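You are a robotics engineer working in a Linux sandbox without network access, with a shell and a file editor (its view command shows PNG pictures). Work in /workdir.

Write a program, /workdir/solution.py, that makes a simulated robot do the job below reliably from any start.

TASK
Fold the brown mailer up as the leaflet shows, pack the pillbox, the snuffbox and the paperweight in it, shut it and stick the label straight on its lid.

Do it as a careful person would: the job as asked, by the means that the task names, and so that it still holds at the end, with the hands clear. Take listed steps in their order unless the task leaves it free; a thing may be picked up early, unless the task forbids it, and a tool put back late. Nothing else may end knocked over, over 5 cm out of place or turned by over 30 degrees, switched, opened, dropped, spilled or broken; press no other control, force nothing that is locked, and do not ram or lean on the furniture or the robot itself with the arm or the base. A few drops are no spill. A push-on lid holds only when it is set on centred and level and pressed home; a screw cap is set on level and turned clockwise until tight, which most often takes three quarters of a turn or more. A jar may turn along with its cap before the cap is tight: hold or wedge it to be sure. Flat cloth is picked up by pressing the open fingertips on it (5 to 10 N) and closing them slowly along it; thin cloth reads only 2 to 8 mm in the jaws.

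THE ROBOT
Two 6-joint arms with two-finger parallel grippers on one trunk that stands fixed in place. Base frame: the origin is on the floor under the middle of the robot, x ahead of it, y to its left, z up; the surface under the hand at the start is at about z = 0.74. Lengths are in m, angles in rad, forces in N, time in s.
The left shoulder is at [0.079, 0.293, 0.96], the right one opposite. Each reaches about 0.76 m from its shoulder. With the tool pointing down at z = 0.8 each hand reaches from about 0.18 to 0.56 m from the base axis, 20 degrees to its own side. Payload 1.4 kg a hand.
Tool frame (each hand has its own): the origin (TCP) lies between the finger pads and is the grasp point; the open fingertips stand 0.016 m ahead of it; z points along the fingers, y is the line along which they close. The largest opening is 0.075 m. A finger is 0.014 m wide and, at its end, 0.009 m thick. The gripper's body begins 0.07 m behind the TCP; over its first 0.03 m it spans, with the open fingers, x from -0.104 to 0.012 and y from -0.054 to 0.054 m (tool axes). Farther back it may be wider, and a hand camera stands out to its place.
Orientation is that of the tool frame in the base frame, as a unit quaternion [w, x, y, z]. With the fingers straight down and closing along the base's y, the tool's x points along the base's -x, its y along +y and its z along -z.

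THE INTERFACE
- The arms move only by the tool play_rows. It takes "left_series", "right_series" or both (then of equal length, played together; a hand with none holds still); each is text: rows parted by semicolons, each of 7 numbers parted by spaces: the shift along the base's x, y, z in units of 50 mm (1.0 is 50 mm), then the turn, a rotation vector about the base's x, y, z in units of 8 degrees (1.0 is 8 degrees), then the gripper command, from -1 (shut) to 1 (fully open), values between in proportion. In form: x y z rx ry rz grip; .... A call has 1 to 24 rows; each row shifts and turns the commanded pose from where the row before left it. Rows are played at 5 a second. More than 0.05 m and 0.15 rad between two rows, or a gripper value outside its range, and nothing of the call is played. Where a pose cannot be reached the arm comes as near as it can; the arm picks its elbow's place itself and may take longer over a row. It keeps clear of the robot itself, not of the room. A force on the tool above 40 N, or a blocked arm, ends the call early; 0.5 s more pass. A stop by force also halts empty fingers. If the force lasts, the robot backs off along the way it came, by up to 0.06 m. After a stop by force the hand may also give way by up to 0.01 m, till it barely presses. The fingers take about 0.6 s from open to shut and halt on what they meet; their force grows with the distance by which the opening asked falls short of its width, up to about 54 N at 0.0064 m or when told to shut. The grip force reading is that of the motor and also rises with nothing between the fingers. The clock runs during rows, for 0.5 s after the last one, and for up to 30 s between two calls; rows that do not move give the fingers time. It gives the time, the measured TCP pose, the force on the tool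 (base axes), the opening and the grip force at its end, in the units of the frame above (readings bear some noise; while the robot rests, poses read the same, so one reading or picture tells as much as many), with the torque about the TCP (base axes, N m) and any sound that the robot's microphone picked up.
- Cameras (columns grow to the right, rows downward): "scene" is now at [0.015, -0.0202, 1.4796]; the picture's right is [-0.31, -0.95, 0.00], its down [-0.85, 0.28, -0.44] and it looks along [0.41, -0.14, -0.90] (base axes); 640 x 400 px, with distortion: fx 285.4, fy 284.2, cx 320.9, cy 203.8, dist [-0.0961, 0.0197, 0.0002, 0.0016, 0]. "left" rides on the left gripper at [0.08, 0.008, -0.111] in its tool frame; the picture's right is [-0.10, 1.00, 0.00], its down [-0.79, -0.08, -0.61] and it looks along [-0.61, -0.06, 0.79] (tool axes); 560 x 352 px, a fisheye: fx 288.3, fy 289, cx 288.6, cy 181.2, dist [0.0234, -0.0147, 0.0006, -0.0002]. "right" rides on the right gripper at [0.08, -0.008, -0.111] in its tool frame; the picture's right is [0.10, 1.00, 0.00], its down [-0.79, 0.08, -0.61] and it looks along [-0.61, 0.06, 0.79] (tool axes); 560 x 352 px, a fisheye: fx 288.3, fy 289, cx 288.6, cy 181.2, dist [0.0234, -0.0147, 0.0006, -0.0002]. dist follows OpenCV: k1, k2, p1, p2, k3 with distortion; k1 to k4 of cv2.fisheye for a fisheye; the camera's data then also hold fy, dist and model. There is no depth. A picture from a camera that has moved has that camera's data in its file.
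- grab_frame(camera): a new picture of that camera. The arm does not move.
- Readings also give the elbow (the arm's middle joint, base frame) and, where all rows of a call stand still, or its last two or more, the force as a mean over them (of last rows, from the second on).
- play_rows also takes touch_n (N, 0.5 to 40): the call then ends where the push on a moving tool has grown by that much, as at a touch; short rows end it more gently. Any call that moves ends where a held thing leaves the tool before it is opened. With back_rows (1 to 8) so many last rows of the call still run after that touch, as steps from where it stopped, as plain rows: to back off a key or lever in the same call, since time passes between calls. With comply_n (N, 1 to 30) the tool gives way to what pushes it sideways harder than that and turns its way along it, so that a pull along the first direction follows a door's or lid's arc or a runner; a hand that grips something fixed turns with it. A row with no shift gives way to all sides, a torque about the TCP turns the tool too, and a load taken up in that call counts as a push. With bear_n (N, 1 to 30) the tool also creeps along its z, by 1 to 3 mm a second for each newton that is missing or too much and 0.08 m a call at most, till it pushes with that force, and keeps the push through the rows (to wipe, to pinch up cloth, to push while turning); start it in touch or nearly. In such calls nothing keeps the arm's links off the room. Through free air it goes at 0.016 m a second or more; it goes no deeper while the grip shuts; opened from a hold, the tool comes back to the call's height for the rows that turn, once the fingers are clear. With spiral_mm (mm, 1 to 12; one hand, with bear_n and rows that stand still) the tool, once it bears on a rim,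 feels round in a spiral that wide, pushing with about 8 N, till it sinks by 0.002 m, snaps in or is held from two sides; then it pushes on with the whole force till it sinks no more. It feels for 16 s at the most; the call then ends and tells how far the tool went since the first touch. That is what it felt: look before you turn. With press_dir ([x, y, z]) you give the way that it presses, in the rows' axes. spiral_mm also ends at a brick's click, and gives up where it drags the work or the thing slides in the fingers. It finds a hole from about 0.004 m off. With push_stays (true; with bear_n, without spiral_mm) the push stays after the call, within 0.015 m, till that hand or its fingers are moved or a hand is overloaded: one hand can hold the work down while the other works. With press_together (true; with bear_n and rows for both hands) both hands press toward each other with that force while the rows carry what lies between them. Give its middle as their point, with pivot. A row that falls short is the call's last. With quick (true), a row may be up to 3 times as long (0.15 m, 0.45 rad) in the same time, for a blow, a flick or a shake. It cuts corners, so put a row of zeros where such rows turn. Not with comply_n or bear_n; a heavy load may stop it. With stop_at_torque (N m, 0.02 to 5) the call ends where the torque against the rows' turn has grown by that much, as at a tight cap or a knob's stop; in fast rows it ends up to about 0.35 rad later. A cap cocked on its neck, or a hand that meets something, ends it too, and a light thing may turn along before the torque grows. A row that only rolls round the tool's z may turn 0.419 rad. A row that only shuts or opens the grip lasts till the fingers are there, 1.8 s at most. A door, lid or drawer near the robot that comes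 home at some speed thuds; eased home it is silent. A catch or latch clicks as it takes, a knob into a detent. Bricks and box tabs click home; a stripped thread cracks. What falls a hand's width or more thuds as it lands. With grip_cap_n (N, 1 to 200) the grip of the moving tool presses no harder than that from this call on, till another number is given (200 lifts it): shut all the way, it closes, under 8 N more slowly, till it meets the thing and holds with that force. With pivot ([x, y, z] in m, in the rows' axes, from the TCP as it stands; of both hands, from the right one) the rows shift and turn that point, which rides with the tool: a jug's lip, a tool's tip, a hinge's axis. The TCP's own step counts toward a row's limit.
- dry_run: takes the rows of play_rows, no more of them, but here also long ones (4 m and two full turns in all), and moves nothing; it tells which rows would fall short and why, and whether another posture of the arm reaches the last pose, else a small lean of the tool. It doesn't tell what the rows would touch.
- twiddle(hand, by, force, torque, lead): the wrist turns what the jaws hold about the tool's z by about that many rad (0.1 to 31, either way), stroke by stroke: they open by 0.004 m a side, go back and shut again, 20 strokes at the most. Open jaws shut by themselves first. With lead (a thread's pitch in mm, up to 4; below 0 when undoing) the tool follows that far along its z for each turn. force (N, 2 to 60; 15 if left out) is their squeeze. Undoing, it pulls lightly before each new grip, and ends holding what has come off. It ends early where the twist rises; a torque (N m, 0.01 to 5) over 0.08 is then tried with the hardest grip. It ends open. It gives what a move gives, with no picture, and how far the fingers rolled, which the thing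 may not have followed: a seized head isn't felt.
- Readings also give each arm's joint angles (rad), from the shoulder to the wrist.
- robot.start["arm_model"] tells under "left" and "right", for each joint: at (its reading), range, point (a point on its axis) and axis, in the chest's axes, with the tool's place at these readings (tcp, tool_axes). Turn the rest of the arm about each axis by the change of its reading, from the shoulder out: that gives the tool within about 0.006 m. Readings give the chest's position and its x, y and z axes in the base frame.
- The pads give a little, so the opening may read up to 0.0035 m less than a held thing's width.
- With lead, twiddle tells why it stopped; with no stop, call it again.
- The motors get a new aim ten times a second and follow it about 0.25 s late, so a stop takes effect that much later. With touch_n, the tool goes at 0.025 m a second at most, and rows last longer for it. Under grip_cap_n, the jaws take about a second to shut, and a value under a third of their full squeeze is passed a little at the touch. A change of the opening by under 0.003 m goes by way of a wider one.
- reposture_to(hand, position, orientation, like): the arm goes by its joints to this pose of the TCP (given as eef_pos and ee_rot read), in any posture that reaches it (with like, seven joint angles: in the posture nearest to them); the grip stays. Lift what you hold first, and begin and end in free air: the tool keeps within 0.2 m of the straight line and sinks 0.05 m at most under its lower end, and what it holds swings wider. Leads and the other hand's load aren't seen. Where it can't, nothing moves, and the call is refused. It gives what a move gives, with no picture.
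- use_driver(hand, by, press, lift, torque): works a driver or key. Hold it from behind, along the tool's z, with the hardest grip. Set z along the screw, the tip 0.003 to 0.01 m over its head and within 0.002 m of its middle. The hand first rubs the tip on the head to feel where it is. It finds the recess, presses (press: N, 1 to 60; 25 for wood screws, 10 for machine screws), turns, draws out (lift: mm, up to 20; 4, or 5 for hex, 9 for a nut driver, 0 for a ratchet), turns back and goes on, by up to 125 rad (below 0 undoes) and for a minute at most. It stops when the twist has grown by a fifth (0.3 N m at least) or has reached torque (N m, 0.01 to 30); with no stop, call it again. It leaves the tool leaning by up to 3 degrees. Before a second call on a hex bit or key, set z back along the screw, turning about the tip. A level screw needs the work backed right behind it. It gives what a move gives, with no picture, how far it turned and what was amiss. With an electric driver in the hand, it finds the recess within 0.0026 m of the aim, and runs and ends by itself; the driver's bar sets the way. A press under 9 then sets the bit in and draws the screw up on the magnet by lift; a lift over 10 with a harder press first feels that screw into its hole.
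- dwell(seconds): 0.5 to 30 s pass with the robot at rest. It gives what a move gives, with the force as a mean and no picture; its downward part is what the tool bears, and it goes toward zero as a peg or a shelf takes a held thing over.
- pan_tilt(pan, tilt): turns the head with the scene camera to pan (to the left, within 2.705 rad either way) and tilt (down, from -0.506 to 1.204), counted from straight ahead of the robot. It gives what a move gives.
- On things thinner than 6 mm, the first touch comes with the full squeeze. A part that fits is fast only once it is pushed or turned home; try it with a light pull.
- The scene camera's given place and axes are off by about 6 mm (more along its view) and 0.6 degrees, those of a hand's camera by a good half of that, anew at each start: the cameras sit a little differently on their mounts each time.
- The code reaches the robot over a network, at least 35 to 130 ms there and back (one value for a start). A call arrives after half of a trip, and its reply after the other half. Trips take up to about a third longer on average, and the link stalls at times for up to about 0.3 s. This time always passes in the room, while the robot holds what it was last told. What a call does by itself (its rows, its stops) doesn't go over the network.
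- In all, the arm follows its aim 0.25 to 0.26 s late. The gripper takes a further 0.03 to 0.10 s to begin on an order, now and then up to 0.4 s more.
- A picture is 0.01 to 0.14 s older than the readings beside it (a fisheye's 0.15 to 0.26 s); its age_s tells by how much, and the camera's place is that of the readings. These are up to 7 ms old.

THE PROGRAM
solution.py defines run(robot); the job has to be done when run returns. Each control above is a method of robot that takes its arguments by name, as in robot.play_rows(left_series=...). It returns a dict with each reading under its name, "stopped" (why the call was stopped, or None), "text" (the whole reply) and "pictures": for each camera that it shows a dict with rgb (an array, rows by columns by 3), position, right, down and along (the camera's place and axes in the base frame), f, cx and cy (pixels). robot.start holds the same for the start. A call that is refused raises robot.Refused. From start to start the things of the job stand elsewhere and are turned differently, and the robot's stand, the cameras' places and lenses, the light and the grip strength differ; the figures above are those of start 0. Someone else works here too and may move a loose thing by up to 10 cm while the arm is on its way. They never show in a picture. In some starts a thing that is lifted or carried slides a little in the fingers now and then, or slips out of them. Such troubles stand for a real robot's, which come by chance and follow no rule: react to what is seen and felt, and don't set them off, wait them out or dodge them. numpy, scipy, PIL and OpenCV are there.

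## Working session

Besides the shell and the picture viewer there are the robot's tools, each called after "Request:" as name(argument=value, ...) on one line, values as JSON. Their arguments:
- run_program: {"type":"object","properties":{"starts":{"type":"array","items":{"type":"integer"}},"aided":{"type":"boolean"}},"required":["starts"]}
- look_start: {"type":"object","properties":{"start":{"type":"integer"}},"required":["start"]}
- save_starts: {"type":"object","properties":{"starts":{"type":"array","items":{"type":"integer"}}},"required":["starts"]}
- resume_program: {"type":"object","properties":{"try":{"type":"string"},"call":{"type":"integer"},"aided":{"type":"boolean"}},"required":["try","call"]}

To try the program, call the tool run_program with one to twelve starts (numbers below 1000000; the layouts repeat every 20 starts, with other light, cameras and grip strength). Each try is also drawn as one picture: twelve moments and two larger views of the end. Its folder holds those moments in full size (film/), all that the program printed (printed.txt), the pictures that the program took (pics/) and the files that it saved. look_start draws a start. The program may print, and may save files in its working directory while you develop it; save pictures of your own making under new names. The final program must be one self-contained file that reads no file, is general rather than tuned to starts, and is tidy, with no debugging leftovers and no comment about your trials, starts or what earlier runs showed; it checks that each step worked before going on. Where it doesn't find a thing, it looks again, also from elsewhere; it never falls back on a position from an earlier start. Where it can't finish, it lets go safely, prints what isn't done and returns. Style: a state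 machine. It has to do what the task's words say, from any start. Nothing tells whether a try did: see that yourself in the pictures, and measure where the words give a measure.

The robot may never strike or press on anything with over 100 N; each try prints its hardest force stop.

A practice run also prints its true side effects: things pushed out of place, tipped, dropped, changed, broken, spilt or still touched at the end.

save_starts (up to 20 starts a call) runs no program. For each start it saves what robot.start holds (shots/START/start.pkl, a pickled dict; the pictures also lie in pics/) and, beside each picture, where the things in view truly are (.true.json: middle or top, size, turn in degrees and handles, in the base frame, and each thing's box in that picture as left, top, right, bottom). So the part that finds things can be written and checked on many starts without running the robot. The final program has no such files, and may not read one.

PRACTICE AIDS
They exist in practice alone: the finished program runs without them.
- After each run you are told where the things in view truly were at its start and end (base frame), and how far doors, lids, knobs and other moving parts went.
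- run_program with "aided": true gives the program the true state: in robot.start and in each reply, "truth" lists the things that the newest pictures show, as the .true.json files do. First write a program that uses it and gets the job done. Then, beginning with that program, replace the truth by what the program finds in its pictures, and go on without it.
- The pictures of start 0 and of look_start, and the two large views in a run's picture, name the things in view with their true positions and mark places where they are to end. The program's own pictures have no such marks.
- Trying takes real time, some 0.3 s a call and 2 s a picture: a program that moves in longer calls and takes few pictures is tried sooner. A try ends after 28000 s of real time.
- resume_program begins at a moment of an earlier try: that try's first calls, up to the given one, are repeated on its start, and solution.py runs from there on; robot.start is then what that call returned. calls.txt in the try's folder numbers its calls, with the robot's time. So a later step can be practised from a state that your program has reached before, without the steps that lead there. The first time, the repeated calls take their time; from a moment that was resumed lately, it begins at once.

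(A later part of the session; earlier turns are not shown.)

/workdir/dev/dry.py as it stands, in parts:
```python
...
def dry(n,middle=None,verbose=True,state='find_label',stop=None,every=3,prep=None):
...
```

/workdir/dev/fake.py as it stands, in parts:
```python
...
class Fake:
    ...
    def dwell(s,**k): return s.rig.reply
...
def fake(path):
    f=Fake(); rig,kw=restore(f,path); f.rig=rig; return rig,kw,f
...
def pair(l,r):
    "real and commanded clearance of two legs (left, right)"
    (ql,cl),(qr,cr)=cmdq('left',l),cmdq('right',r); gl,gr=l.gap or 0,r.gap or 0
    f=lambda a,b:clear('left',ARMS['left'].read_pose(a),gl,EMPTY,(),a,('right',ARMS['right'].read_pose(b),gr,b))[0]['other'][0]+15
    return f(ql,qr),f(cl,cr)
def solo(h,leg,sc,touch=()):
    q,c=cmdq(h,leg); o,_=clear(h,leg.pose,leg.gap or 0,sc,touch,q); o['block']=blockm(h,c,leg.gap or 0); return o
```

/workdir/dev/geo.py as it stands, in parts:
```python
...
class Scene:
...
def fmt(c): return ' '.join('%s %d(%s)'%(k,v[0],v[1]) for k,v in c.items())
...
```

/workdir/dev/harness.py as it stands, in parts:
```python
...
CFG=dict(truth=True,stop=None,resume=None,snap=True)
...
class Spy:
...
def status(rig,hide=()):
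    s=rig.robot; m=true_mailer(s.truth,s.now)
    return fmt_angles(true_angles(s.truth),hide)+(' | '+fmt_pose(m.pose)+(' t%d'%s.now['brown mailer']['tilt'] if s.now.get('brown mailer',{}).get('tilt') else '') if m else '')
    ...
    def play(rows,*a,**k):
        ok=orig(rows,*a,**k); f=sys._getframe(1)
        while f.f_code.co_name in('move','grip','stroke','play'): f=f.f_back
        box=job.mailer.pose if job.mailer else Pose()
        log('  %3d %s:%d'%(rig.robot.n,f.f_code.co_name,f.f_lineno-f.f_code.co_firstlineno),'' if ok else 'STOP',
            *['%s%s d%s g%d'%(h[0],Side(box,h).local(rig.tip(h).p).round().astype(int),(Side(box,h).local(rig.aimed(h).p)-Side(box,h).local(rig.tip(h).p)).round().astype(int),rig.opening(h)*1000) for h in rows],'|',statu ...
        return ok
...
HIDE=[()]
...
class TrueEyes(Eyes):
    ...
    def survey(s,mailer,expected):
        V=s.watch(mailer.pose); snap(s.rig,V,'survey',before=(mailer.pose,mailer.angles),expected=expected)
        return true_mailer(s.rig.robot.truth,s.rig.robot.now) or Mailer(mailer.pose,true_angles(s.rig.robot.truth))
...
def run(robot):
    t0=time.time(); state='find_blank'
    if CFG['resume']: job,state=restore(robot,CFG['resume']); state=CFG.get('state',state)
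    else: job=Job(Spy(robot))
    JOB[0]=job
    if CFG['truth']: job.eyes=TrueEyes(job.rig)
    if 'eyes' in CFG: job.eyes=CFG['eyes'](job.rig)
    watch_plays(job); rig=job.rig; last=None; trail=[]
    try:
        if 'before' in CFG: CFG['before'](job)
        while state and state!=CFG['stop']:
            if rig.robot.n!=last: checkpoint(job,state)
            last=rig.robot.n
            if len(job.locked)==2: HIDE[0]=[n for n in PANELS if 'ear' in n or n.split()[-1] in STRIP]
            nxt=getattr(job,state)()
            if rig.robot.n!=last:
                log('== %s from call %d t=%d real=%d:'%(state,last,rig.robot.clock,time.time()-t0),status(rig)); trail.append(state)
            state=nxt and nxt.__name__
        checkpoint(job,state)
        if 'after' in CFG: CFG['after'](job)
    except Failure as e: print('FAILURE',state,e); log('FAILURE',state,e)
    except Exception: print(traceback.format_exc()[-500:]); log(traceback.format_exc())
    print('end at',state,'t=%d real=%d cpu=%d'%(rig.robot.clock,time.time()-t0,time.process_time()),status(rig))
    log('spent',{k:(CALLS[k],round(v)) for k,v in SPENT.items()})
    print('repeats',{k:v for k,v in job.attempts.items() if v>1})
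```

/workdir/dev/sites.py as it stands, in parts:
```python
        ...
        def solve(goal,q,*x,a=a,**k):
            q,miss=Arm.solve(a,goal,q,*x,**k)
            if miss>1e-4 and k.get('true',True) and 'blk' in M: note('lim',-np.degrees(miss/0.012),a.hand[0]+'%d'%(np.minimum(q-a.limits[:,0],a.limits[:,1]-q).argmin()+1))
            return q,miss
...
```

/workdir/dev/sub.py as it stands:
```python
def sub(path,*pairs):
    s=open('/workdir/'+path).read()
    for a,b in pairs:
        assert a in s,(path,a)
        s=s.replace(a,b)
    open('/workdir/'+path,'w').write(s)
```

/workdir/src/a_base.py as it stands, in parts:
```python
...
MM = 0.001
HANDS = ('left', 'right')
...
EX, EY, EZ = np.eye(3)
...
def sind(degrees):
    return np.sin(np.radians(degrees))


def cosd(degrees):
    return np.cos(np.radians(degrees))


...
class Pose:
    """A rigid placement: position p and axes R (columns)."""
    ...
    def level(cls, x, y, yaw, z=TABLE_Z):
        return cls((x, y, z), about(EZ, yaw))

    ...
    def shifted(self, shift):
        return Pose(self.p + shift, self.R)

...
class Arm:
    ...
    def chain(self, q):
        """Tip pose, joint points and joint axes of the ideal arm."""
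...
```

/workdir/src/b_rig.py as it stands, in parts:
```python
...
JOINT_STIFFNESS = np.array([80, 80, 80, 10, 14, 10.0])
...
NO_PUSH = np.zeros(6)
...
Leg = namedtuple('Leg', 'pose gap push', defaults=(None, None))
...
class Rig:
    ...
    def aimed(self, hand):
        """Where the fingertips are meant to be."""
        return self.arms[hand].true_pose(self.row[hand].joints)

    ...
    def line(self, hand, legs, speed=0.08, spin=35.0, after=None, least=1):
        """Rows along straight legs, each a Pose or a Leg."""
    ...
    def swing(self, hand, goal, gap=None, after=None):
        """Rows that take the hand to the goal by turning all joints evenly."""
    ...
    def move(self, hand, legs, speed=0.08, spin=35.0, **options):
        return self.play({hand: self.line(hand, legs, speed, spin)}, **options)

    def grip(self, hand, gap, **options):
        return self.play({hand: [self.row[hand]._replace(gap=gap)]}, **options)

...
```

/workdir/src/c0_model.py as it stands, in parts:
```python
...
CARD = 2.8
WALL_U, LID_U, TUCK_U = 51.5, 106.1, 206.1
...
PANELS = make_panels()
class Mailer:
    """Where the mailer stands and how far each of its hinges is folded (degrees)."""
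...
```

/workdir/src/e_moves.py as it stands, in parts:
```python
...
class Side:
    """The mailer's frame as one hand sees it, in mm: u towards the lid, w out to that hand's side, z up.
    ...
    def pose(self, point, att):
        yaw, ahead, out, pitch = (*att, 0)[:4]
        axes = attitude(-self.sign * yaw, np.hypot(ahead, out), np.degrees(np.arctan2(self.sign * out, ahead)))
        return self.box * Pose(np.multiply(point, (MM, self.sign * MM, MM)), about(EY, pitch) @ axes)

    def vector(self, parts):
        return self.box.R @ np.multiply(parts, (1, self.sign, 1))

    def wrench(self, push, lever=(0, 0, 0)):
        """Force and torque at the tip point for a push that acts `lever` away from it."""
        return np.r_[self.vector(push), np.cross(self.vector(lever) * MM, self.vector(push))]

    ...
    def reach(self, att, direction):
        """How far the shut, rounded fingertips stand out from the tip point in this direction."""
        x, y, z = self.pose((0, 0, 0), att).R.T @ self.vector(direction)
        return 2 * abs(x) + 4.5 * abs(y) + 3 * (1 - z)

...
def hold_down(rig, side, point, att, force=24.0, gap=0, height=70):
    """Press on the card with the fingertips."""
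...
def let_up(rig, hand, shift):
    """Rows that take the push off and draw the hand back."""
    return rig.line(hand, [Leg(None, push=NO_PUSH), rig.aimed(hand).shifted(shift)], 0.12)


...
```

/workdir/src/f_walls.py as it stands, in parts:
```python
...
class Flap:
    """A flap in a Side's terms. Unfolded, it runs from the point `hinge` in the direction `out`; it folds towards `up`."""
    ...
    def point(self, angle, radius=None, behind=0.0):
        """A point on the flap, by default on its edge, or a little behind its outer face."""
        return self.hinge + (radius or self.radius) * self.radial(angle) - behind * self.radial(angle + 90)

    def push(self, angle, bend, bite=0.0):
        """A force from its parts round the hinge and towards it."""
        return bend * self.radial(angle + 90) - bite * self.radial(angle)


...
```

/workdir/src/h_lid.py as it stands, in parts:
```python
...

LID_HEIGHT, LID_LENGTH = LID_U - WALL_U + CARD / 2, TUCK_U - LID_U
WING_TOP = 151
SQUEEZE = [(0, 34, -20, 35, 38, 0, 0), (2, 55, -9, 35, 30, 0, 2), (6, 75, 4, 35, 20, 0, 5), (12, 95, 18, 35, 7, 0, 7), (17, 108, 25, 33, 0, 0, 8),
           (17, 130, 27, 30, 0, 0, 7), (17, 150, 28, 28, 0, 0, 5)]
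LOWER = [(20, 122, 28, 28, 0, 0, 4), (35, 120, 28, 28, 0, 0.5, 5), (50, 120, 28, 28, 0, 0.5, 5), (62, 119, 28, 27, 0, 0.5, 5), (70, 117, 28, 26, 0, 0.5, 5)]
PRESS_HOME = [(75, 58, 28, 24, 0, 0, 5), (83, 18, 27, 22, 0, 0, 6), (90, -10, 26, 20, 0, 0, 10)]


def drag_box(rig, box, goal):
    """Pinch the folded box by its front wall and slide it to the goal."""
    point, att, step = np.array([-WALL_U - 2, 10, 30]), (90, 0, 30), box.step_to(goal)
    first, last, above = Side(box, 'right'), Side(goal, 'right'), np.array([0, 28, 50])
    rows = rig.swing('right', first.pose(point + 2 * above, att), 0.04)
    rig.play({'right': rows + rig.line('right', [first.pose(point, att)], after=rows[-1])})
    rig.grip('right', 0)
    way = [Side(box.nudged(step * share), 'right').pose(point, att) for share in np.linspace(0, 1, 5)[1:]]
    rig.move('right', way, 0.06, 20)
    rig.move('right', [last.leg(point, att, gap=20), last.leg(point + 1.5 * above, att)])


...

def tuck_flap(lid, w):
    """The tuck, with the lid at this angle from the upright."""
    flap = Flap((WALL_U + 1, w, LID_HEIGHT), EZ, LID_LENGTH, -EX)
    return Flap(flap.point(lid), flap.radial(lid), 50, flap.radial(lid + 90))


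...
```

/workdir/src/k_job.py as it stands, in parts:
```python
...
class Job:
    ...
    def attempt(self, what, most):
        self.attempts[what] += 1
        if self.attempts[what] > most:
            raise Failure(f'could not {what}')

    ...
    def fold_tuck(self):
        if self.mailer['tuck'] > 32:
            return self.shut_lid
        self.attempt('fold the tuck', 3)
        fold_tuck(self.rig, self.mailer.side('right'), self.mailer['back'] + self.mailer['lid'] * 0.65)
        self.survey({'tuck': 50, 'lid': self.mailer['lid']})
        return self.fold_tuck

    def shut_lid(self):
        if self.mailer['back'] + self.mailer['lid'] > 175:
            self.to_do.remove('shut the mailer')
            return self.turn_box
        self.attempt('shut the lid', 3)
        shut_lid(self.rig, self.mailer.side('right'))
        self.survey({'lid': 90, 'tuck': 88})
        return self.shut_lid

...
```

```bash
cd /workdir; sed -n 1,32p src/f_walls.py; cat dev/fake.py; sed -n 1,200p dev/geo.py | grep -n "^def \|^class \|    def " ; cat dev/dry.py | head -70; cat src/j_zeyes.py
```

```text
# ------------------------------------------------- front and back walls

class Flap:
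    """A flap in a Side's terms. Unfolded, it runs from the point `hinge` in the direction `out`; it folds towards `up`."""

    def __init__(self, hinge, out, radius, up=EZ, along=EY):
        self.hinge, self.out, self.radius = np.array(hinge, float), np.array(out, float), radius
        self.up, self.along = up, along

    def radial(self, angle):
        return self.out * cosd(angle) + self.up * sind(angle)

    def point(self, angle, radius=None, behind=0.0):
        """A point on the flap, by default on its edge, or a little behind its outer face."""
        return self.hinge + (radius or self.radius) * self.radial(angle) - behind * self.radial(angle + 90)

    def push(self, angle, bend, bite=0.0):
        """A force from its parts round the hinge and towards it."""
        return bend * self.radial(angle + 90) - bite * self.radial(angle)


def ear_flap(wall, angle):
    """The ear of the front or back wall, with that wall at this angle."""
    way = 1 if wall == 'back' else -1
    wall = Flap((way * WALL_U, EAR_V, CARD / 2), way * EX, 55)
    return Flap(wall.hinge, EY, 48, wall.radial(angle + 90), wall.radial(angle))


def lift_edge(rig, side, flap, att, bite, bend, top, rest=0.0, roll=15, slant=0.0):
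    """Push on a flap's cut edge with the side of a fingertip, carry the edge up by friction, and let it back."""
exec(open('/workdir/dev/geo.py').read())
class Fake:
    "offline robot: follows commands exactly"
    Refused=Exception
    def __init__(s): s.start=S0; s.rig=None; s.verbose=False
    def play_rows(s,**k):
        if s.verbose:
            for a,b in k.items(): print(a); print(np.array([[float(x) for x in r.split()] for r in b.split(';')])*[50,50,50,8,8,8,1])
        r=dict(s.rig.reply); r['stopped']=None; r['text']=''
        for h in HANDS:
            q=s.rig.row[h].joints; T=s.rig.arms[h].read_pose(q)*TIP.inverse(); x,y,z,w=Rotation.from_matrix(T.R).as_quat()
            r[h+'_eef_pos']=T.p; r[h+'_ee_rot']=[w,x,y,z]; r[h+'_joint angles']=np.insert(q,2,0); r[h+'_finger_gap']=s.rig.row[h].gap
        return r
    def dwell(s,**k): return s.rig.reply
    def pan_tilt(s,**k): return s.rig.reply
def fake(path):
    f=Fake(); rig,kw=restore(f,path); f.rig=rig; return rig,kw,f
def blockm(hand,q,gap):
    pose=ARMS[hand].read_pose(q); L=links(hand,q)
    return min(min((block_d(T.apply(p.pts)).min()*1000-20,n) for n,T,p in hand_pieces(pose,gap)),((block_d(L[7:,:3])-L[7:,3]).min()*1000-20,'link'))
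SCENE=[None]; TOUCH=[()]
def watch(rig,every=2):
    "print worst margins of each play"
    orig=rig.play
    def play(rows,**k):
        n=max(len(r) for r in rows.values()); R={h:(rows[h]+[rows[h][-1]]*n)[:n] if h in rows else [rig.row[h]]*n for h in HANDS}
        W={}
        def note(k,v,i):
            if k not in W or v[0]<W[k][0]: W[k]=(v[0],'%s@%d/%d'%(v[1],i,n))
        for i in sorted(set(list(range(0,n,every))+[n-1])):
            C={}
            for h in HANDS:
                r=R[h][i]; tip,P,A=rig.arms[h].chain(r.joints); d=np.c_[np.cross(A,tip.p-P),A]@r.push/JOINT_STIFFNESS; C[h]=r.joints+d/max(1,np.abs(d).max()/MOST_LEAD)
            for h in rows:
                r=R[h][i]; lim=rig.arms[h].limits; m=np.minimum(C[h]-lim[:,0],lim[:,1]-C[h])
                note(h[0]+'.lim',(np.degrees(m.min()),'j%d'%(m.argmin()+1)),i); note(h[0]+'.block',blockm(h,C[h],r.gap),i)
                o=OTHER[h]; sc=SCENE[0](i/max(n-1,1)) if callable(SCENE[0]) else SCENE[0] or Scene(Pose.level(2,0,0),{})
                c,_=clear(h,rig.arms[h].true_pose(r.joints),r.gap,sc,TOUCH[0],r.joints)
                note(h[0]+'.table',c['table'],i)
                if SCENE[0]: note(h[0]+'.card',c['card'],i)
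            c,_=clear('left',ARMS['left'].read_pose(C['left']),R['left'][i].gap,Scene(Pose.level(2,0,0),{}),(),C['left'],('right',ARMS['right'].read_pose(C['right']),R['right'][i].gap,C['right']))
            note('other',c['other'],i)
            l,r=R['left'][i],R['right'][i]; c,_=clear('left',rig.arms['left'].true_pose(l.joints),l.gap,Scene(Pose.level(2,0,0),{}),(),l.joints,('right',rig.arms['right'].true_pose(r.joints),r.gap,r.joints)); note('real',(c['other'][0]+15,c['other'][1]),i)
        import inspect; print('%-16s'%'<'.join(f.function[:9] for f in inspect.stack()[1:3]),fmt({k:v for k,v in W.items() if v[0]<(12 if 'lim' in k or 'card' in k else 25)}))
        return orig(rows,**k)
    rig.play=play
Spy.__getattr__=lambda s,name:getattr(s.r,name)
EMPTY=Scene(Pose.level(2,0,0),{})
def cmdq(h,leg,q=None):
    q=ARMS[h].solve(leg.pose,ARMS[h].home if q is None else q,true=False)[0]; tip,P,A=ARMS[h].chain(q)
    return q,q+np.c_[np.cross(A,tip.p-P),A]@(NO_PUSH if leg.push is None else leg.push)/JOINT_STIFFNESS
def pair(l,r):
    "real and commanded clearance of two legs (left, right)"
    (ql,cl),(qr,cr)=cmdq('left',l),cmdq('right',r); gl,gr=l.gap or 0,r.gap or 0
    f=lambda a,b:clear('left',ARMS['left'].read_pose(a),gl,EMPTY,(),a,('right',ARMS['right'].read_pose(b),gr,b))[0]['other'][0]+15
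    return f(ql,qr),f(cl,cr)
def solo(h,leg,sc,touch=()):
    q,c=cmdq(h,leg); o,_=clear(h,leg.pose,leg.gap or 0,sc,touch,q); o['block']=blockm(h,c,leg.gap or 0); return o
5:def boxpts(x,y,z): return np.array([(a,b,c) for a in x for b in y for c in z],float)
6:def cyl(cx,r,z0,z1): return np.array([(cx+r*np.cos(a),r*np.sin(a),z) for a in np.arange(8)*np.pi/4 for z in (z0,z1)])
7:class Piece:
8:    def __init__(s,pts,step=9):
16:    def sdf(s,P): return (P@s.eq[:,:3].T+s.eq[:,3]).max(axis=1)
20:def hand_pieces(pose,gap):
25:def links(hand,q):
32:def _grid(o):
38:class Scene:
39:    def __init__(s,box,angles):
43:def block_d(P): return np.maximum(P[:,0]-0.15,P[:,2]-0.84)
44:def clear(hand,pose,gap,scene,touch=(),q=None,other=None):
69:def fmt(c): return ' '.join('%s %d(%s)'%(k,v[0],v[1]) for k,v in c.items())
70:def draw(scene,hands,az,el,size=420,scale=850,centre=None):
74:    def tri(V,col):
90:def sheet(frames,name='/workdir/v/geo.png',views=((0,30),(90,3),(0,89))):
# whole job offline on a layout: python3 dev/dry.py N [middle] ; prints tight margins
import sys
exec(open('/workdir/dev/fake.py').read())
CFG['snap']=False
def dry(n,middle=None,verbose=True,state='find_label',stop=None,every=3,prep=None):
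    T=things(n); f=Fake(); f.start=start(n); job=Job(f); rig=f.rig=job.rig; JOB[0]=job; rig.look=lambda *a,**k:None
    m=T['brown mailer']; W=dict(m=Mailer(Pose.level(*m['centre'][:2],m['yaw']+90)),spots={k:Pose.level(*T[k]['centre'][:2],T[k]['yaw']) for k in THINGS},
        label=Pose.level(*T['label']['centre'][:2],T['label']['yaw']+90,LABEL_Z),held=None)
    job.mailer=W['m']; job.label=W['label']; G=globals(); saved={k:G[k] for k in('slide_box','drag_blank','drag_box','carry','pick')}
    for k in('slide_box','drag_blank','drag_box'):
        def w(rig,box,goal,*a,k=k): saved[k](rig,box,goal,*a); W['m']=Mailer(goal,W['m'].angles)
        G[k]=w
    def pick_(rig,spot,grasp):
        W['held']=min(W['spots'],key=lambda k:np.linalg.norm(W['spots'][k].p-spot)); W['g']=grasp; G['holds']=lambda *a:True
        if verbose: print('  pick',W['held'],spot*1000,grasp)
        return saved['pick'](rig,spot,grasp)
    def carry_(rig,grasp,way):
        r=saved['carry'](rig,grasp,way); p=(way[-1]*Pose((0,0,-0.006))).p; s=W['spots'][W['held']]
        W['spots'][W['held']]=Pose.level(*p[:2],s.yaw+np.degrees(np.arctan2(-way[-1].R[0,1],way[-1].R[1,1]))-W['g'].yaw); return r
    G['pick'],G['carry']=pick_,carry_
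    class E(TrueEyes):
        def survey(s,mailer,expected): s.watch(mailer.pose); W['m']=W['m'].folded(expected); return W['m']
    G['true_spots']=lambda r:dict(W['spots']); G['true_label']=lambda r:W['label']
    job.eyes=E(rig); orig=rig.play; out=[]; seen=set(); low={h:[] for h in HANDS}; feeder=W['label']*Pose((0.0453,0,-0.0375))
    def play(rows,*a,**k):
        N=max(len(r) for r in rows.values()); R={h:(rows[h]+[rows[h][-1]]*N)[:N] if h in rows else [rig.row[h]]*N for h in HANDS}; M={}
        fr=sys._getframe(1)
        while fr.f_code.co_name in('move','grip','stroke','play'): fr=fr.f_back
        name=fr.f_code.co_name; tag='%s/%s:%d'%(W['state'],name,fr.f_lineno-fr.f_code.co_firstlineno)
        def note(k,v,w=''):
            if k not in M or v<M[k][0]: M[k]=(v,w)
        sc=Scene(W['m'].pose,W['m'].angles)
        for i in sorted(set(list(range(0,N,every))+[N-1])):
            C={}
            for h in HANDS:
                r=R[h][i]; tip,P,A=rig.arms[h].chain(r.joints); d=np.c_[np.cross(A,tip.p-P),A]@r.push/JOINT_STIFFNESS; C[h]=r.joints+d/max(1,np.abs(d).max()/MOST_LEAD)
            for h in rows:
                r=R[h][i]; lim=rig.arms[h].limits; mm=np.minimum(C[h]-lim[:,0],lim[:,1]-C[h]); note(h[0]+'.lim',np.degrees(mm.min())*2+12*(mm.argmin()==5),'j%d'%(mm.argmin()+1)); note(h[0]+'.block',*blockm(h,C[h],r.gap))
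                pose=rig.arms[h].true_pose(r.joints); pcs=hand_pieces(pose,r.gap); P=np.vstack([T_.apply(p.pts) for _,T_,p in pcs]); L=links(h,r.joints)
                low[h].append((tag,P[P[:,2]<0.83],W['m'].pose))
                note(h[0]+'.table',min(T_.apply(p.v)[:,2].min() for n_,T_,p in pcs if n_ not in('tip','finger'))*1000-740)
                if name!='take_label': note(h[0]+'.feeder',min((np.abs(feeder.local(P))-(.06,.059,.0375)).max(axis=1).min(),((np.abs(feeder.local(L[:,:3]))-(.06,.059,.0375)).max(axis=1)-L[:,3]).min())*1000)
                for k_,s in W['spots'].items():
                    if name not in('pick','carry') or k_!=W['held']:
                        if W['state'] not in('turn_box','place_box') and not inside(s.p,W['m'].pose): note(h[0]+'.'+k_,np.maximum(np.linalg.norm((P-s.p)[:,:2],axis=1)-.022,P[:,2]-.763).min()*1000)
                if name in SWINGS or (name,fr.f_lineno-fr.f_code.co_firstlineno) in SWINGS: note(h[0]+'.card',*clear(h,pose,r.gap,sc,(),r.joints)[0]['card'])
            l,r=R['left'][i],R['right'][i]
            if np.linalg.norm(rig.arms['left'].read_pose(l.joints).p-rig.arms['right'].read_pose(r.joints).p)<0.33:
                for nm,a_,b_ in (('cmd',C['left'],C['right']),('real',l.joints,r.joints)):
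                    c=clear('left',ARMS['left'].read_pose(a_),l.gap,EMPTY,(),a_,('right',ARMS['right'].read_pose(b_),r.gap,b_))[0]['other']; note(nm,c[0]+15,c[1])
        t={k:v for k,v in M.items() if v[0]<(7 if 'card' in k else 12) and not (k[1:]=='.card' and (name in('block_box','unblock_box') or v[0]>=0 and (W['state']=='fold_sides' or name=='carry')))}
        if tag in seen: t={}
        seen.add(tag) if t and name not in('pick','carry','look_closely') else 0
        if t: out.append((tag,t)); verbose and print('%-38s'%tag,fmt(t))
        return orig(rows,*a,**k)
    rig.play=play; W['state']='park'; park(rig)
    if prep: prep(job,W)
    try:
        while state and state!=stop:
            W['state']=state; nxt=getattr(job,state)(); state=nxt and nxt.__name__
            if middle is not None: job.middle=middle
    except Failure as e: print('FAILURE',state,e)
    G.update(saved); print('layout',n,'middle %.3f'%job.middle,job.hold)
    return out,low,job
SWINGS={'park','hold_down','find_things','look_closely','look_at_label','find_label','leave_floor','block_box','unblock_box','carry','pack','stick_label'}
if __name__=='__main__' and len(sys.argv)>1 and sys.argv[0].endswith('dry.py'):
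    out,low,job=dry(int(sys.argv[1]),float(sys.argv[2]) if len(sys.argv)>2 else None)
    pickle.dump(low,open('/tmp/low%s.pkl'%sys.argv[1],'wb'))


# ------------------------------------------------------------------ looking

def watch_pose(box, hand):
    """A pose from which a hand's camera has the whole mailer in view."""
    level = Pose.level(max(box.p[0], 0.345), box.p[1], np.clip(box.yaw, -8, 8))
    return Side(level, hand).pose((-70, 160, 220), (25, -8, 22))


class Eyes:
    """Finds the things of the job in the cameras' pictures."""

    def __init__(self, rig):
        self.rig = rig

    def find_blank(self, attempt):
        """The flat blank's pose by the scene camera, which is set right by it."""
        rig = self.rig
        rig.robot.pan_tilt(pan=(0, -0.25, 0.25, 0)[attempt % 4 - 1], tilt=1.12)
        view = rig.look('scene')
        blank, fit = search_blank(view, Pose.level(0.32, 0, 0), 0.27, np.arange(-48, 49, 4))
        for reaches in ((12, 8, 5, 3), (4, 3, 3)):
            camera, _ = camera_from_blank(view, blank, view.pose, reaches, (0.02, 0.03))
            if camera is None:
                return None
            seen = view.pose * camera.inverse() * blank
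            blank = Pose.level(*view.on_level(view.project(seen.p)[None], TABLE_Z)[0, :2], seen.yaw)
        camera, _ = camera_from_blank(view, blank, view.pose, (4, 3, 3), (0.006, 0.01))
        if camera is None:
            return None
        rig.scene_error = rig.scene_error * view.pose.inverse() * camera
        return blank

    def watch(self, box):
        """Pictures of the mailer from both hands and the head."""
        rig = self.rig
        rig.play({hand: rig.swing(hand, watch_pose(box, hand), OPENING) for hand in HANDS})
        return [rig.look('scene'), rig.look('left', steady=True), rig.look('right')]
```

```bash
cd /workdir; for s in 21 23 29 30 31 32 35 39; do echo -n "$s: "; grep "== fold_tuck" runs/086_start$s/log.txt | tail -1 | sed 's/LFe.*Lw/Lw/; s/Lo=.*Rw/Rw/; s/Ro=.*|/|/'; done; grep -h "shut_lid:" runs/084_start0/log.txt runs/084_start3/log.txt | cut -c1-150 | head -16
```

```text
21: == fold_tuck from call 448 t=820 real=1404: F=89 B=85 lid=3 tuck=44 Lw=84 Rw=82 | (387.0 52.6 0.6)
23: == fold_tuck from call 439 t=818 real=1456: F=88 B=83 lid=4 tuck=44 Lw=84 Rw=85 | (397.0 -0.6 0.6)
29: == fold_tuck from call 480 t=893 real=1564: F=89 B=82 lid=13 tuck=38 Lw=84 Rw=82 | (388.0 43.6 0.6)
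30: == fold_tuck from call 451 t=821 real=1396: F=89 B=87 lid=1 tuck=45 Lw=85 Rw=84 | (394.0 -1.6 -0.6)
31: == fold_tuck from call 449 t=821 real=1385: F=90 B=83 lid=1 tuck=47 Lw=83 Rw=84 | (387.4 -0.9 1.5)
32: == fold_tuck from call 463 t=844 real=1416: F=89 B=84 lid=1 tuck=46 Lw=85 Rw=83 | (396.0 34.8 0.0)
35: == fold_tuck from call 430 t=777 real=1402: F=88 B=84 lid=3 tuck=45 Lw=84 Rw=83 | (393.0 1.1 0.6)
39: == fold_tuck from call 424 t=810 real=1419: F=86 B=84 lid=5 tuck=45 Lw=83 Rw=84 | (394.4 -4.8 4.5)
  480 shut_lid:4  r[ 61   8 185] d[ 2 -3 -4] g59 | F=89 B=86 lid=1 tuck=54 Lw=84 Rw=84 | (387.1 -0.7 -0.6)
  482 shut_lid:5  r[-44   9  58] d[-2 -4  1] g43 | F=82 B=91 lid=91 tuck=88 Lw=89 Rw=89 | (379.3 -2.3 -2.6)
  484 shut_lid:7  r[-43   6 120] d[-2 -1 -1] g43 | F=82 B=91 lid=91 tuck=88 Lw=89 Rw=89 | (379.3 -2.2 -2.6)
  467 shut_lid:4  r[ 63   7 185] d[ 0 -2 -4] g59 | F=89 B=88 lid=2 tuck=46 Lw=84 Rw=84 | (389.9 2.0 0.4)
  469 shut_lid:5  r[-48  15  63] d[  3 -10  -4] g43 | F=91 B=91 lid=87 tuck=39 Lw=89 Rw=89 | (390.2 2.6 0.4)
  471 shut_lid:7  r[-44   7 120] d[-1 -2 -1] g43 | F=91 B=91 lid=54 tuck=40 Lw=88 Rw=88 | (390.4 3.1 0.3)
  477 shut_lid:4  r[ 62   4 183] d[ 1  1 -2] g59 | F=91 B=91 lid=54 tuck=40 Lw=88 Rw=88 | (390.4 3.2 0.3)
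  479 shut_lid:5  r[-43  10  62] d[-2 -5 -3] g43 | F=91 B=91 lid=87 tuck=38 Lw=89 Rw=89 | (367.8 8.2 -10.9)
  481 shut_lid:7  r[-43   7 122] d[-3 -2 -3] g43 | F=91 B=91 lid=54 tuck=40 Lw=88 Rw=88 | (367.8 8.2 -10.9)
  487 shut_lid:4  r[ 63   5 181] d[0 0 0] g58 | F=91 B=91 lid=54 tuck=40 Lw=88 Rw=88 | (367.8 8.1 -10.9)
  489 shut_lid:5  r[-39  12  61] d[-6 -7 -2] g43 | F=91 B=91 lid=87 tuck=38 Lw=89 Rw=89 | (347.6 22.2 -21.3)
  491 shut_lid:7  r[-43   8 121] d[-3 -3 -2] g43 | F=91 B=91 lid=54 tuck=40 Lw=88 Rw=88 | (347.2 22.8 -21.3)
```

```bash
cd /workdir; python3 - <<'E'
exec(open('dev/sub.py').read())
s=open('src/h_lid.py').read()
a=s.index('LID_HEIGHT, LID_LENGTH'); b=s.index('def drag_box')
s=s[:a]+'''WING_TOP = 151
SQUARE_BACK = 91
TUCK_CREASED, TUCK_ENTERING = 122, 116


'''+s[b:]
a=s.index('def tuck_flap')
s=s[:a]+'''class Straddle:
    """The jaws astride the lid's front edge, with the back wall, the lid and the tuck at these angles."""

    def __init__(self, side, back, lid, tuck):
        wall = Flap((WALL_U, 5, CARD / 2), EX, LID_U - WALL_U)
        self.edge = Flap(Flap(wall.point(back), EX, TUCK_U - LID_U).point(back + lid), EX, 50)
        self.side, self.lid, self.tuck = side, back + lid, back + lid + tuck

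    def leg(self, behind, ahead, clear=0.0, push=(0, 0)):
        """One fingertip `behind` the edge and `clear` of the lid, the other `ahead` of it on the tuck; `push` is along u and z."""
        rear, front = self.edge.point(self.lid, -behind, CARD / 2 + clear), self.edge.point(self.tuck, ahead, CARD / 2)
        u, _, z = rear - front
        leg = self.side.leg((rear + front) / 2, (90, 0, 42, np.degrees(np.arctan2(-z, u))), gap=np.hypot(u, z))
        return leg._replace(push=self.side.wrench((push[0], 0, push[1]), (front - rear) / 2 * (clear > 1)))


def come_astride(rig, side, leg):
    rows = rig.swing(side.hand, leg.pose * Pose((0, 0, -0.045)), leg.gap)
    rig.play({side.hand: rows + rig.line(side.hand, [leg], after=rows[-1])})


def leave_astride(rig, side):
    away = rig.aimed(side.hand).R[:, 2] * -0.03 + 0.04 * EZ
    rig.move(side.hand, [Leg(None, rig.row[side.hand].gap + 0.012, NO_PUSH), rig.aimed(side.hand).shifted(away)])


def crease_tuck(rig, mailer):
    """Press the tuck of the upright lid down past square, so that it rests nearly square and still springs."""
    side, start = mailer.side('right'), np.array([mailer['back'], mailer['lid'], mailer['tuck']])

    def at(share):
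        return Straddle(side, *(start + share * ((SQUARE_BACK, max(mailer['lid'], 15), TUCK_CREASED) - start)))

    come_astride(rig, side, at(0).leg(-12, 28, 36)._replace(pose=at(0).leg(-12, 28, 36).pose.shifted(0.016 * EZ)))
    rig.move('right', [at(0).leg(-12, 28, 36), at(0.3).leg(2, 29, 24, (0, -4)), at(0.65).leg(16, 30, 10, (1, -7)), at(1).leg(25, 31, 2, (2, -8))], 0.04)
    rig.insist('right', 14)
    rig.robot.dwell(seconds=5)
    leave_astride(rig, side)


def lower_lid(rig, mailer):
    """Take the lid's edge between the jaws and press it down till the wings are in, so that it rests half shut."""
    side, tuck = mailer.side('right'), mailer['tuck'] + 6

    def leg(lid, down, clear=0.0, back=SQUARE_BACK):
        return Straddle(side, back, lid, tuck).leg(14, 13, clear, (-1.0 * (down > 0), -down))

    first = leg(mailer['lid'], 0, 10, mailer['back'])
    come_astride(rig, side, first._replace(pose=first.pose.shifted(0.008 * EZ)))
    rig.move('right', [leg(mailer['lid'], 3, 0, mailer['back'])] + [leg(lid, 8) for lid in np.linspace(mailer['lid'] + 5, 52, 5)], 0.05)
    for down in (12, 16, 20):
        if rig.tip('right').p[2] > rig.aimed('right').p[2] + 0.003:
            rig.move('right', [leg(52, down)])
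    rig.move('right', [leg(64, 5), leg(78, 4)], 0.05)
    rig.insist('right', 8)
    rig.robot.dwell(seconds=5)
    rig.move('right', [leg(60, 1), leg(46, 0)], 0.05)
    leave_astride(rig, side)


def tuck_in(rig, mailer):
    """With the left hand behind the box as a stop, bend the tuck in behind the front wall and press the lid home."""
    side, behind, lid, tuck = mailer.side('right'), mailer.side('left'), mailer['lid'], mailer['tuck']
    stop = np.array([WALL_U + CARD / 2 + behind.reach(STOP_ATTITUDE, -EX) + 1, -5, 0])
    hold_down(rig, behind, stop + (0, 0, behind.reach(STOP_ATTITUDE, -EZ)), STOP_ATTITUDE, np.array([-2, 0, -14]))

    def leg(lid, tuck, clear, force):
        return Straddle(side, SQUARE_BACK, lid, tuck).leg(24, 31, clear, (force * sind(lid + 10), -force * cosd(lid + 10)))

    come_astride(rig, side, leg(lid, tuck - 20, 10, 0))
    rig.move('right', [leg(lid, tuck, 6, 1), leg(lid, (tuck + TUCK_ENTERING) / 2, 4, 4), leg(max(lid, 50), TUCK_ENTERING, 3, 6)], 0.04)
    rig.insist('right', 11)
    for angle in (60, 70):
        rig.move('right', [leg(angle, TUCK_ENTERING, 2, 0)._replace(push=rig.row['right'].push)], 0.04)
        rig.insist('right', 11)
    home = [Straddle(side, SQUARE_BACK, *angles).leg(behind, ahead, 0, (0, -down))
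            for angles, behind, ahead, down in (((75, 58), 24, 24, 5), ((83, 18), 24, 22, 6), ((90, -10), 24, 20, 10))]
    rig.move('right', home, 0.05)
    rig.robot.dwell(seconds=5)
    rig.play({'right': let_up(rig, 'right', 0.06 * EZ), 'left': let_up(rig, 'left', behind.vector((15, 20, 90)) * MM)})
'''
s=s.replace("WING_TOP = 151\n","WING_TOP = 151\nSTOP_ATTITUDE = (90, 22, 20)\n")
open('src/h_lid.py','w').write(s)
sub('src/b_rig.py',("    def grip(self, hand, gap, **options):",'''    def insist(self, hand, most, near=0.002):
        """Change the push, up to `most` newtons, till the fingertips are where they are meant to be."""
        for _ in range(4):
            row, miss = self.row[hand], self.aimed(hand).p - self.tip(hand).p
            if np.linalg.norm(miss) < near:
                break
            tip, points, axes = self.arms[hand].chain(row.joints)
            levers = np.cross(axes, tip.p - points)
            force = row.push[:3] + np.linalg.solve(levers.T / JOINT_STIFFNESS @ levers + 0.001 * np.eye(3), miss)
            force *= min(1.0, most / np.linalg.norm(force))
            self.move(hand, [Leg(None, push=np.r_[force, row.push[3:]])])
        return np.linalg.norm(self.aimed(hand).p - self.tip(hand).p)

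    def grip(self, hand, gap, **options):'''))
sub('src/k_job.py',('''        if self.mailer['tuck'] > 32:
            return self.shut_lid''','''        if self.mailer['tuck'] > 32:
            return self.crease_tuck'''),
('''    def shut_lid(self):
''','''    def crease_tuck(self):
        if self.mailer['tuck'] > 62:
            return self.lower_lid
        self.attempt('crease the tuck', 3)
        crease_tuck(self.rig, self.mailer)
        self.survey({'back': 90, 'lid': 6, 'tuck': 72})
        return self.crease_tuck

    def lower_lid(self):
        if self.mailer['lid'] > 38:
            return self.shut_lid
        self.attempt('lower the lid', 3)
        lower_lid(self.rig, self.mailer)
        self.survey({'back': 91, 'lid': 48, 'tuck': self.mailer['tuck']})
        return self.lower_lid

    def shut_lid(self):
'''),("shut_lid(self.rig, self.mailer.side('right'))","tuck_in(self.rig, self.mailer)"))
E
cat dev/build.py dev/sub.py; sed -n 38,69p dev/geo.py
cat > /tmp/a.py <<'E'
exec(open('/workdir/dev/fake.py').read())
A={n:90 for n in PANELS if n!='floor'}; A.update(lid=48,tuck=72)
for y in (0,0.05):
  box=Pose.level(0.385,y,0); sc=Scene(box,A); L=Side(box,'left'); R=Side(box,'right')
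  r=Straddle(R,91,70,116).leg(24,31,2,(6,-1)); r0=Straddle(R,91,48,52).leg(24,31,10)
  print('right',fmt(solo('right',r,Scene(box,A|dict(lid=70,tuck=116)))),fmt(solo('right',r0,sc)))
  for att in [(90,22,20),(90,30,20),(90,15,20),(90,22,35),(120,15,20),(60,25,20),(120,22,30),(45,20,30),(135,8,25)]:
    p=np.array([WALL_U+1.4+L.reach(att,-EX)+1,-5,L.reach(att,-EZ)]); l=L.leg(p,att,(-2,0,-14),0)
    print(att,p.round(),fmt(solo('left',l,sc)),fmt({'c82':solo('left',l,Scene(box,A|dict(back=82,lid=58)))['card']}),np.round(pair(l,r)),np.round(pair(l,r0)))
E
python3 dev/build.py dev/harness.py; python3 /tmp/a.py
```

```text
import sys,glob
parts=sorted(glob.glob('/workdir/src/*.py'))+sys.argv[1:]
open('/workdir/solution.py','w').write(''.join(open(p).read() for p in parts))
compile(open('/workdir/solution.py').read(),'solution.py','exec')
def sub(path,*pairs):
    s=open('/workdir/'+path).read()
    for a,b in pairs:
        assert a in s,(path,a)
        s=s.replace(a,b)
    open('/workdir/'+path,'w').write(s)
class Scene:
    def __init__(s,box,angles):
        s.box,s.angles=box,angles; s.poses=panel_poses(box,angles)
        s.pts=np.vstack([s.poses[n].apply(g) for n,g in GRID.items()]); s.own=np.concatenate([[n]*len(g) for n,g in GRID.items()])
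        s.up=s.pts[:,2]>TABLE_Z+0.004
def block_d(P): return np.maximum(P[:,0]-0.15,P[:,2]-0.84)
def clear(hand,pose,gap,scene,touch=(),q=None,other=None):
    "dict of clearances in mm; touch = panels the tips may touch"
    out={}
    q,miss=ARMS[hand].solve(pose,ARMS[hand].home if q is None else q,true=False)
    lim=ARMS[hand].limits; out['reach']=(-miss*1000-5 if miss>1e-3 else np.degrees(np.minimum(q-lim[:,0],lim[:,1]-q).min()),'j%d'%(np.minimum(q-lim[:,0],lim[:,1]-q).argmin()+1))
    pcs=hand_pieces(pose,gap); L=links(hand,q)
    P,own=scene.pts[scene.up],scene.own[scene.up]; free=~np.isin(own,list(touch)); best=(99,'')
    for n,T,p in pcs:
        sel=free if n=='tip' else slice(None)
        if len(P[sel]):
            d=p.sdf(T.local(P[sel]))*1000-1.4
            if n=='finger': d=d+np.where(free,0,4)
            i=d.argmin(); best=min(best,(d[i],n+'/'+own[sel][i]))
    if len(P):
        d=(np.linalg.norm(P[::3,None]-L[:,:3],axis=2)-L[:,3]).min()*1000; best=min(best,(d,'link'))
    out['card']=best
    out['table']=min(((T.apply(p.v)[:,2].min()-TABLE_Z)*1000,n) for n,T,p in pcs if n not in('tip','finger'))
    out['block']=min(min((block_d(T.apply(p.pts)).min()*1000-12,n) for n,T,p in pcs),((block_d(L[7:,:3])-L[7:,3]).min()*1000-12,'link'))
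    if other is not None:
        oh,opose,ogap,oq=other; opcs=hand_pieces(opose,ogap); OL=links(oh,oq); OP=np.vstack([T.apply(p.pts) for n,T,p in opcs]); MP=np.vstack([T.apply(p.pts) for n,T,p in pcs])
        b=min((p.sdf(T.local(OP)).min()*1000,n) for n,T,p in pcs)
        b=min(b,((np.linalg.norm(L[:,None,:3]-OL[:,:3],axis=2)-L[:,None,3]-OL[:,3]).min()*1000,'links'))
        b=min(b,((np.linalg.norm(OP[::2,None]-L[:,:3],axis=2)-L[:,3]).min()*1000,'link'),((np.linalg.norm(MP[::2,None]-OL[:,:3],axis=2)-OL[:,3]).min()*1000,'olink'))
        out['other']=(b[0]-15,b[1])
    return out,q
def fmt(c): return ' '.join('%s %d(%s)'%(k,v[0],v[1]) for k,v in c.items())Traceback (most recent call last):
  File "/tmp/a.py", line 1, in <module>
    exec(open('/workdir/dev/fake.py').read())
    ~~~~^^^^^^^^^^^^^^^^^^^^^^^^^^^^^^^^^^^^^
  File "<string>", line 1, in <module>
  File "<string>", line 2, in <module>
  File "<string>", line 3, in <module>
  File "<string>", line 1379, in <module>
NameError: name 'LID_HEIGHT' is not defined
```

```bash
cd /workdir; grep -n "LID_HEIGHT\|LID_LENGTH" src/*.py; sed -i 's/^WING_TOP = 151/LID_HEIGHT = LID_U - WALL_U + CARD \/ 2\nWING_TOP = 151/' src/h_lid.py; python3 dev/build.py dev/harness.py; python3 /tmp/a.py
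```

```text
src/j_label.py:6:LABEL_PLACE = np.array([2, -26, LID_HEIGHT + CARD / 2])
right reach 21(j3) card -1(tip/front) table 62(cam) block 45(body) reach 52(j5) card 4(tip/lid) table 129(cam) block 133(finger)
(90, 22, 20) [60. -5.  3.] reach -11(j3) card 0(tip/back) table 53(body) block 89(link) c82 0(tip/back) [52. 40.] [15. 30.]
(90, 30, 20) [60. -5.  3.] reach -21(j4) card 0(tip/back) table 42(body) block 93(link) c82 0(tip/back) [43. 39.] [23. 38.]
(90, 15, 20) [61. -5.  2.] reach 19(j4) card 0(tip/back) table 61(cam) block 116(link) c82 -5(finger/lid) [38. 22.] [13.  9.]
(90, 22, 35) [60. -5.  3.] reach 21(j4) card 0(tip/back) table 21(cam) block 116(link) c82 0(tip/back) [49. 34.] [25. 36.]
(120, 15, 20) [61. -5.  1.] reach 27(j4) card -8(finger/back) table 56(cam) block 135(link) c82 -10(finger/lid) [19. -3.] [-13.   2.]
(60, 25, 20) [60. -5.  3.] reach -18(j4) card 0(tip/back) table 46(body) block 95(link) c82 0(tip/back) [39. 53.] [28. 39.]
(120, 22, 30) [60. -5.  2.] reach 23(j4) card -3(finger/back) table 27(cam) block 123(link) c82 -8(finger/back) [36. 11.] [-0. 11.]
(45, 20, 30) [60. -5.  3.] reach -11(j3) card 0(tip/back) table 40(body) block 99(link) c82 0(finger/lid) [44. 71.] [45. 72.]
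(135, 8, 25) [61. -5.  2.] reach 18(j6) card -12(body/lid) table 55(cam) block 134(link) c82 -13(body/lid) [ 5. -7.] [-13.  15.]
right reach 31(j3) card -1(tip/front) table 62(cam) block 46(link) reach 55(j5) card 4(tip/lid) table 129(cam) block 133(finger)
(90, 22, 20) [60. -5.  3.] reach 8(j4) card 0(tip/back) table 53(body) block 103(link) c82 0(tip/back) [44. 39.] [11. 13.]
(90, 30, 20) [60. -5.  3.] reach -6(j4) card 0(tip/back) table 42(body) block 105(link) c82 0(tip/back) [47. 46.] [17. 24.]
(90, 15, 20) [61. -5.  2.] reach 25(j4) card 0(tip/back) table 61(cam) block 138(link) c82 -5(finger/lid) [38. 19.] [13. -3.]
(90, 22, 35) [60. -5.  3.] reach 22(j4) card 0(tip/back) table 21(cam) block 136(link) c82 0(tip/back) [49. 31.] [25. 35.]
(120, 15, 20) [61. -5.  1.] reach 26(j6) card -8(finger/back) table 56(cam) block 139(link) c82 -10(finger/lid) [ 19. -11.] [-13.  -4.]
(60, 25, 20) [60. -5.  3.] reach -16(j4) card 0(tip/back) table 46(body) block 105(link) c82 0(tip/back) [41. 56.] [23. 26.]
(120, 22, 30) [60. -5.  2.] reach 19(j6) card -3(finger/back) table 27(cam) block 144(link) c82 -8(finger/back) [36.  8.] [-0.  7.]
(45, 20, 30) [60. -5.  3.] reach 14(j4) card 0(tip/back) table 40(body) block 111(link) c82 0(finger/lid) [42. 65.] [41. 48.]
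(135, 8, 25) [61. -5.  2.] reach 12(j6) card -12(body/lid) table 55(cam) block 138(link) c82 -13(body/lid) [ 5. -6.] [-13.  11.]
```

```bash
cd /workdir; sed -i 's/for att in \[.*\]:/for att in [(60,17,30),(75,18,30),(45,15,30),(45,12,30),(60,20,35)]:/; s/box=Pose.level(0.385,y,0)/box=Pose.level(0.395,y,0)/' /tmp/a.py; python3 /tmp/a.py
```

```text
right reach 23(j3) card -1(tip/front) table 62(cam) block 53(link) reach 52(j5) card 4(tip/lid) table 129(cam) block 143(finger)
(60, 17, 30) [61. -5.  3.] reach 13(j4) card 0(tip/back) table 44(body) block 101(link) c82 -3(finger/back) [46. 61.] [42. 52.]
(75, 18, 30) [61. -5.  3.] reach 15(j4) card 0(tip/back) table 43(cam) block 99(link) c82 -3(finger/back) [47. 49.] [37. 44.]
(45, 15, 30) [60. -5.  3.] reach 18(j4) card 0(tip/back) table 44(body) block 102(link) c82 -3(finger/lid) [39. 61.] [37. 56.]
(45, 12, 30) [61. -5.  3.] reach 28(j4) card -2(cam/left wing) table 46(body) block 115(link) c82 -5(finger/lid) [38. 56.] [35. 49.]
(60, 20, 35) [60. -5.  4.] reach 8(j4) card 0(tip/back) table 35(body) block 105(link) c82 -1(finger/back) [49. 70.] [47. 70.]
right reach 32(j4) card -1(tip/front) table 62(cam) block 53(link) reach 55(j5) card 4(tip/lid) table 129(cam) block 143(finger)
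(60, 17, 30) [61. -5.  3.] reach 20(j4) card 0(tip/back) table 44(body) block 120(link) c82 -3(finger/back) [46. 58.] [36. 37.]
(75, 18, 30) [61. -5.  3.] reach 21(j4) card 0(tip/back) table 43(cam) block 129(link) c82 -3(finger/back) [47. 46.] [32. 31.]
(45, 15, 30) [60. -5.  3.] reach 24(j4) card 0(tip/back) table 44(body) block 123(link) c82 -3(finger/lid) [39. 59.] [37. 42.]
(45, 12, 30) [61. -5.  3.] reach 31(j4) card -2(cam/left wing) table 46(body) block 136(link) c82 -5(finger/lid) [38. 54.] [35. 38.]
(60, 20, 35) [60. -5.  4.] reach 16(j4) card 0(tip/back) table 35(body) block 112(link) c82 -1(finger/back) [50. 68.] [47. 53.]
```

```bash
cd /workdir; python3 - <<'E'
exec(open('dev/sub.py').read())
sub('src/h_lid.py',("STOP_ATTITUDE = (90, 22, 20)","STOP_ATTITUDE = (70, 18, 32)"))
sub('dev/harness.py',("    if CFG['resume']: job,state","""    if isinstance(CFG['resume'],list):
        def far(p):
            r=pickle.load(open(p,'rb'))['rig']['reply']; return abs(r['clock']-robot.start['clock'])*0.0002+sum(np.linalg.norm(np.subtract(r[h+'_eef_pos'],robot.start[h+'_eef_pos'])) for h in HANDS)
        CFG['resume']=min(CFG['resume'],key=far); print(CFG['resume'][-24:])
    if CFG['resume']: job,state"""))
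E
for s in 21 23 29 30 31 32 35 39; do echo -n "$s: "; grep "== shut_lid" runs/086_start$s/log.txt | head -1 | cut -c1-30; done
cat > dev/x1.py <<'E'

def after(job):
    rig=job.rig
    print('after',status(rig,HIDE[0])); rig.robot.dwell(seconds=20); job.survey(); print('20 s on',status(rig,HIDE[0]))
CFG.update(resume=['/workdir/runs/086_start%d/ck_%d.pkl'%k for k in((23,452),(29,493),(21,461),(39,437))],state='crease_tuck',stop='take_label',after=after)
E
python3 dev/build.py dev/harness.py dev/x1.py
cat > /tmp/b.py <<'E'
import sys; sys.argv=['x']
exec(open('/workdir/dev/dry.py').read())
A={n:90 for n in PANELS if n!='floor'}; A.update(lid=3,tuck=45,back=84)
def prep(job,W):
    W['m']=job.mailer=Mailer(Pose.level(0.39,0,0),A); job.rig.feeder=W['label']*Pose((0.0453,0,-0.0375)); W['spots']={}
dry(0,state='crease_tuck',stop='turn_box',prep=prep,every=1)
E
python3 /tmp/b.py
```

```text
21: == shut_lid from call 461 t=85
23: == shut_lid from call 452 t=85
29: == shut_lid from call 493 t=92
30: == shut_lid from call 464 t=85
31: == shut_lid from call 462 t=86
32: == shut_lid from call 476 t=88
35: == shut_lid from call 443 t=82
39: == shut_lid from call 437 t=84
crease_tuck/come_astride:2             r.lim 9(j4)
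lower_lid/come_astride:2               r.lim 2(j4)
FAILURE lower_lid the right hand cannot reach [ 0.4 -0.   0.9]
layout 0 middle 0.000 None
```

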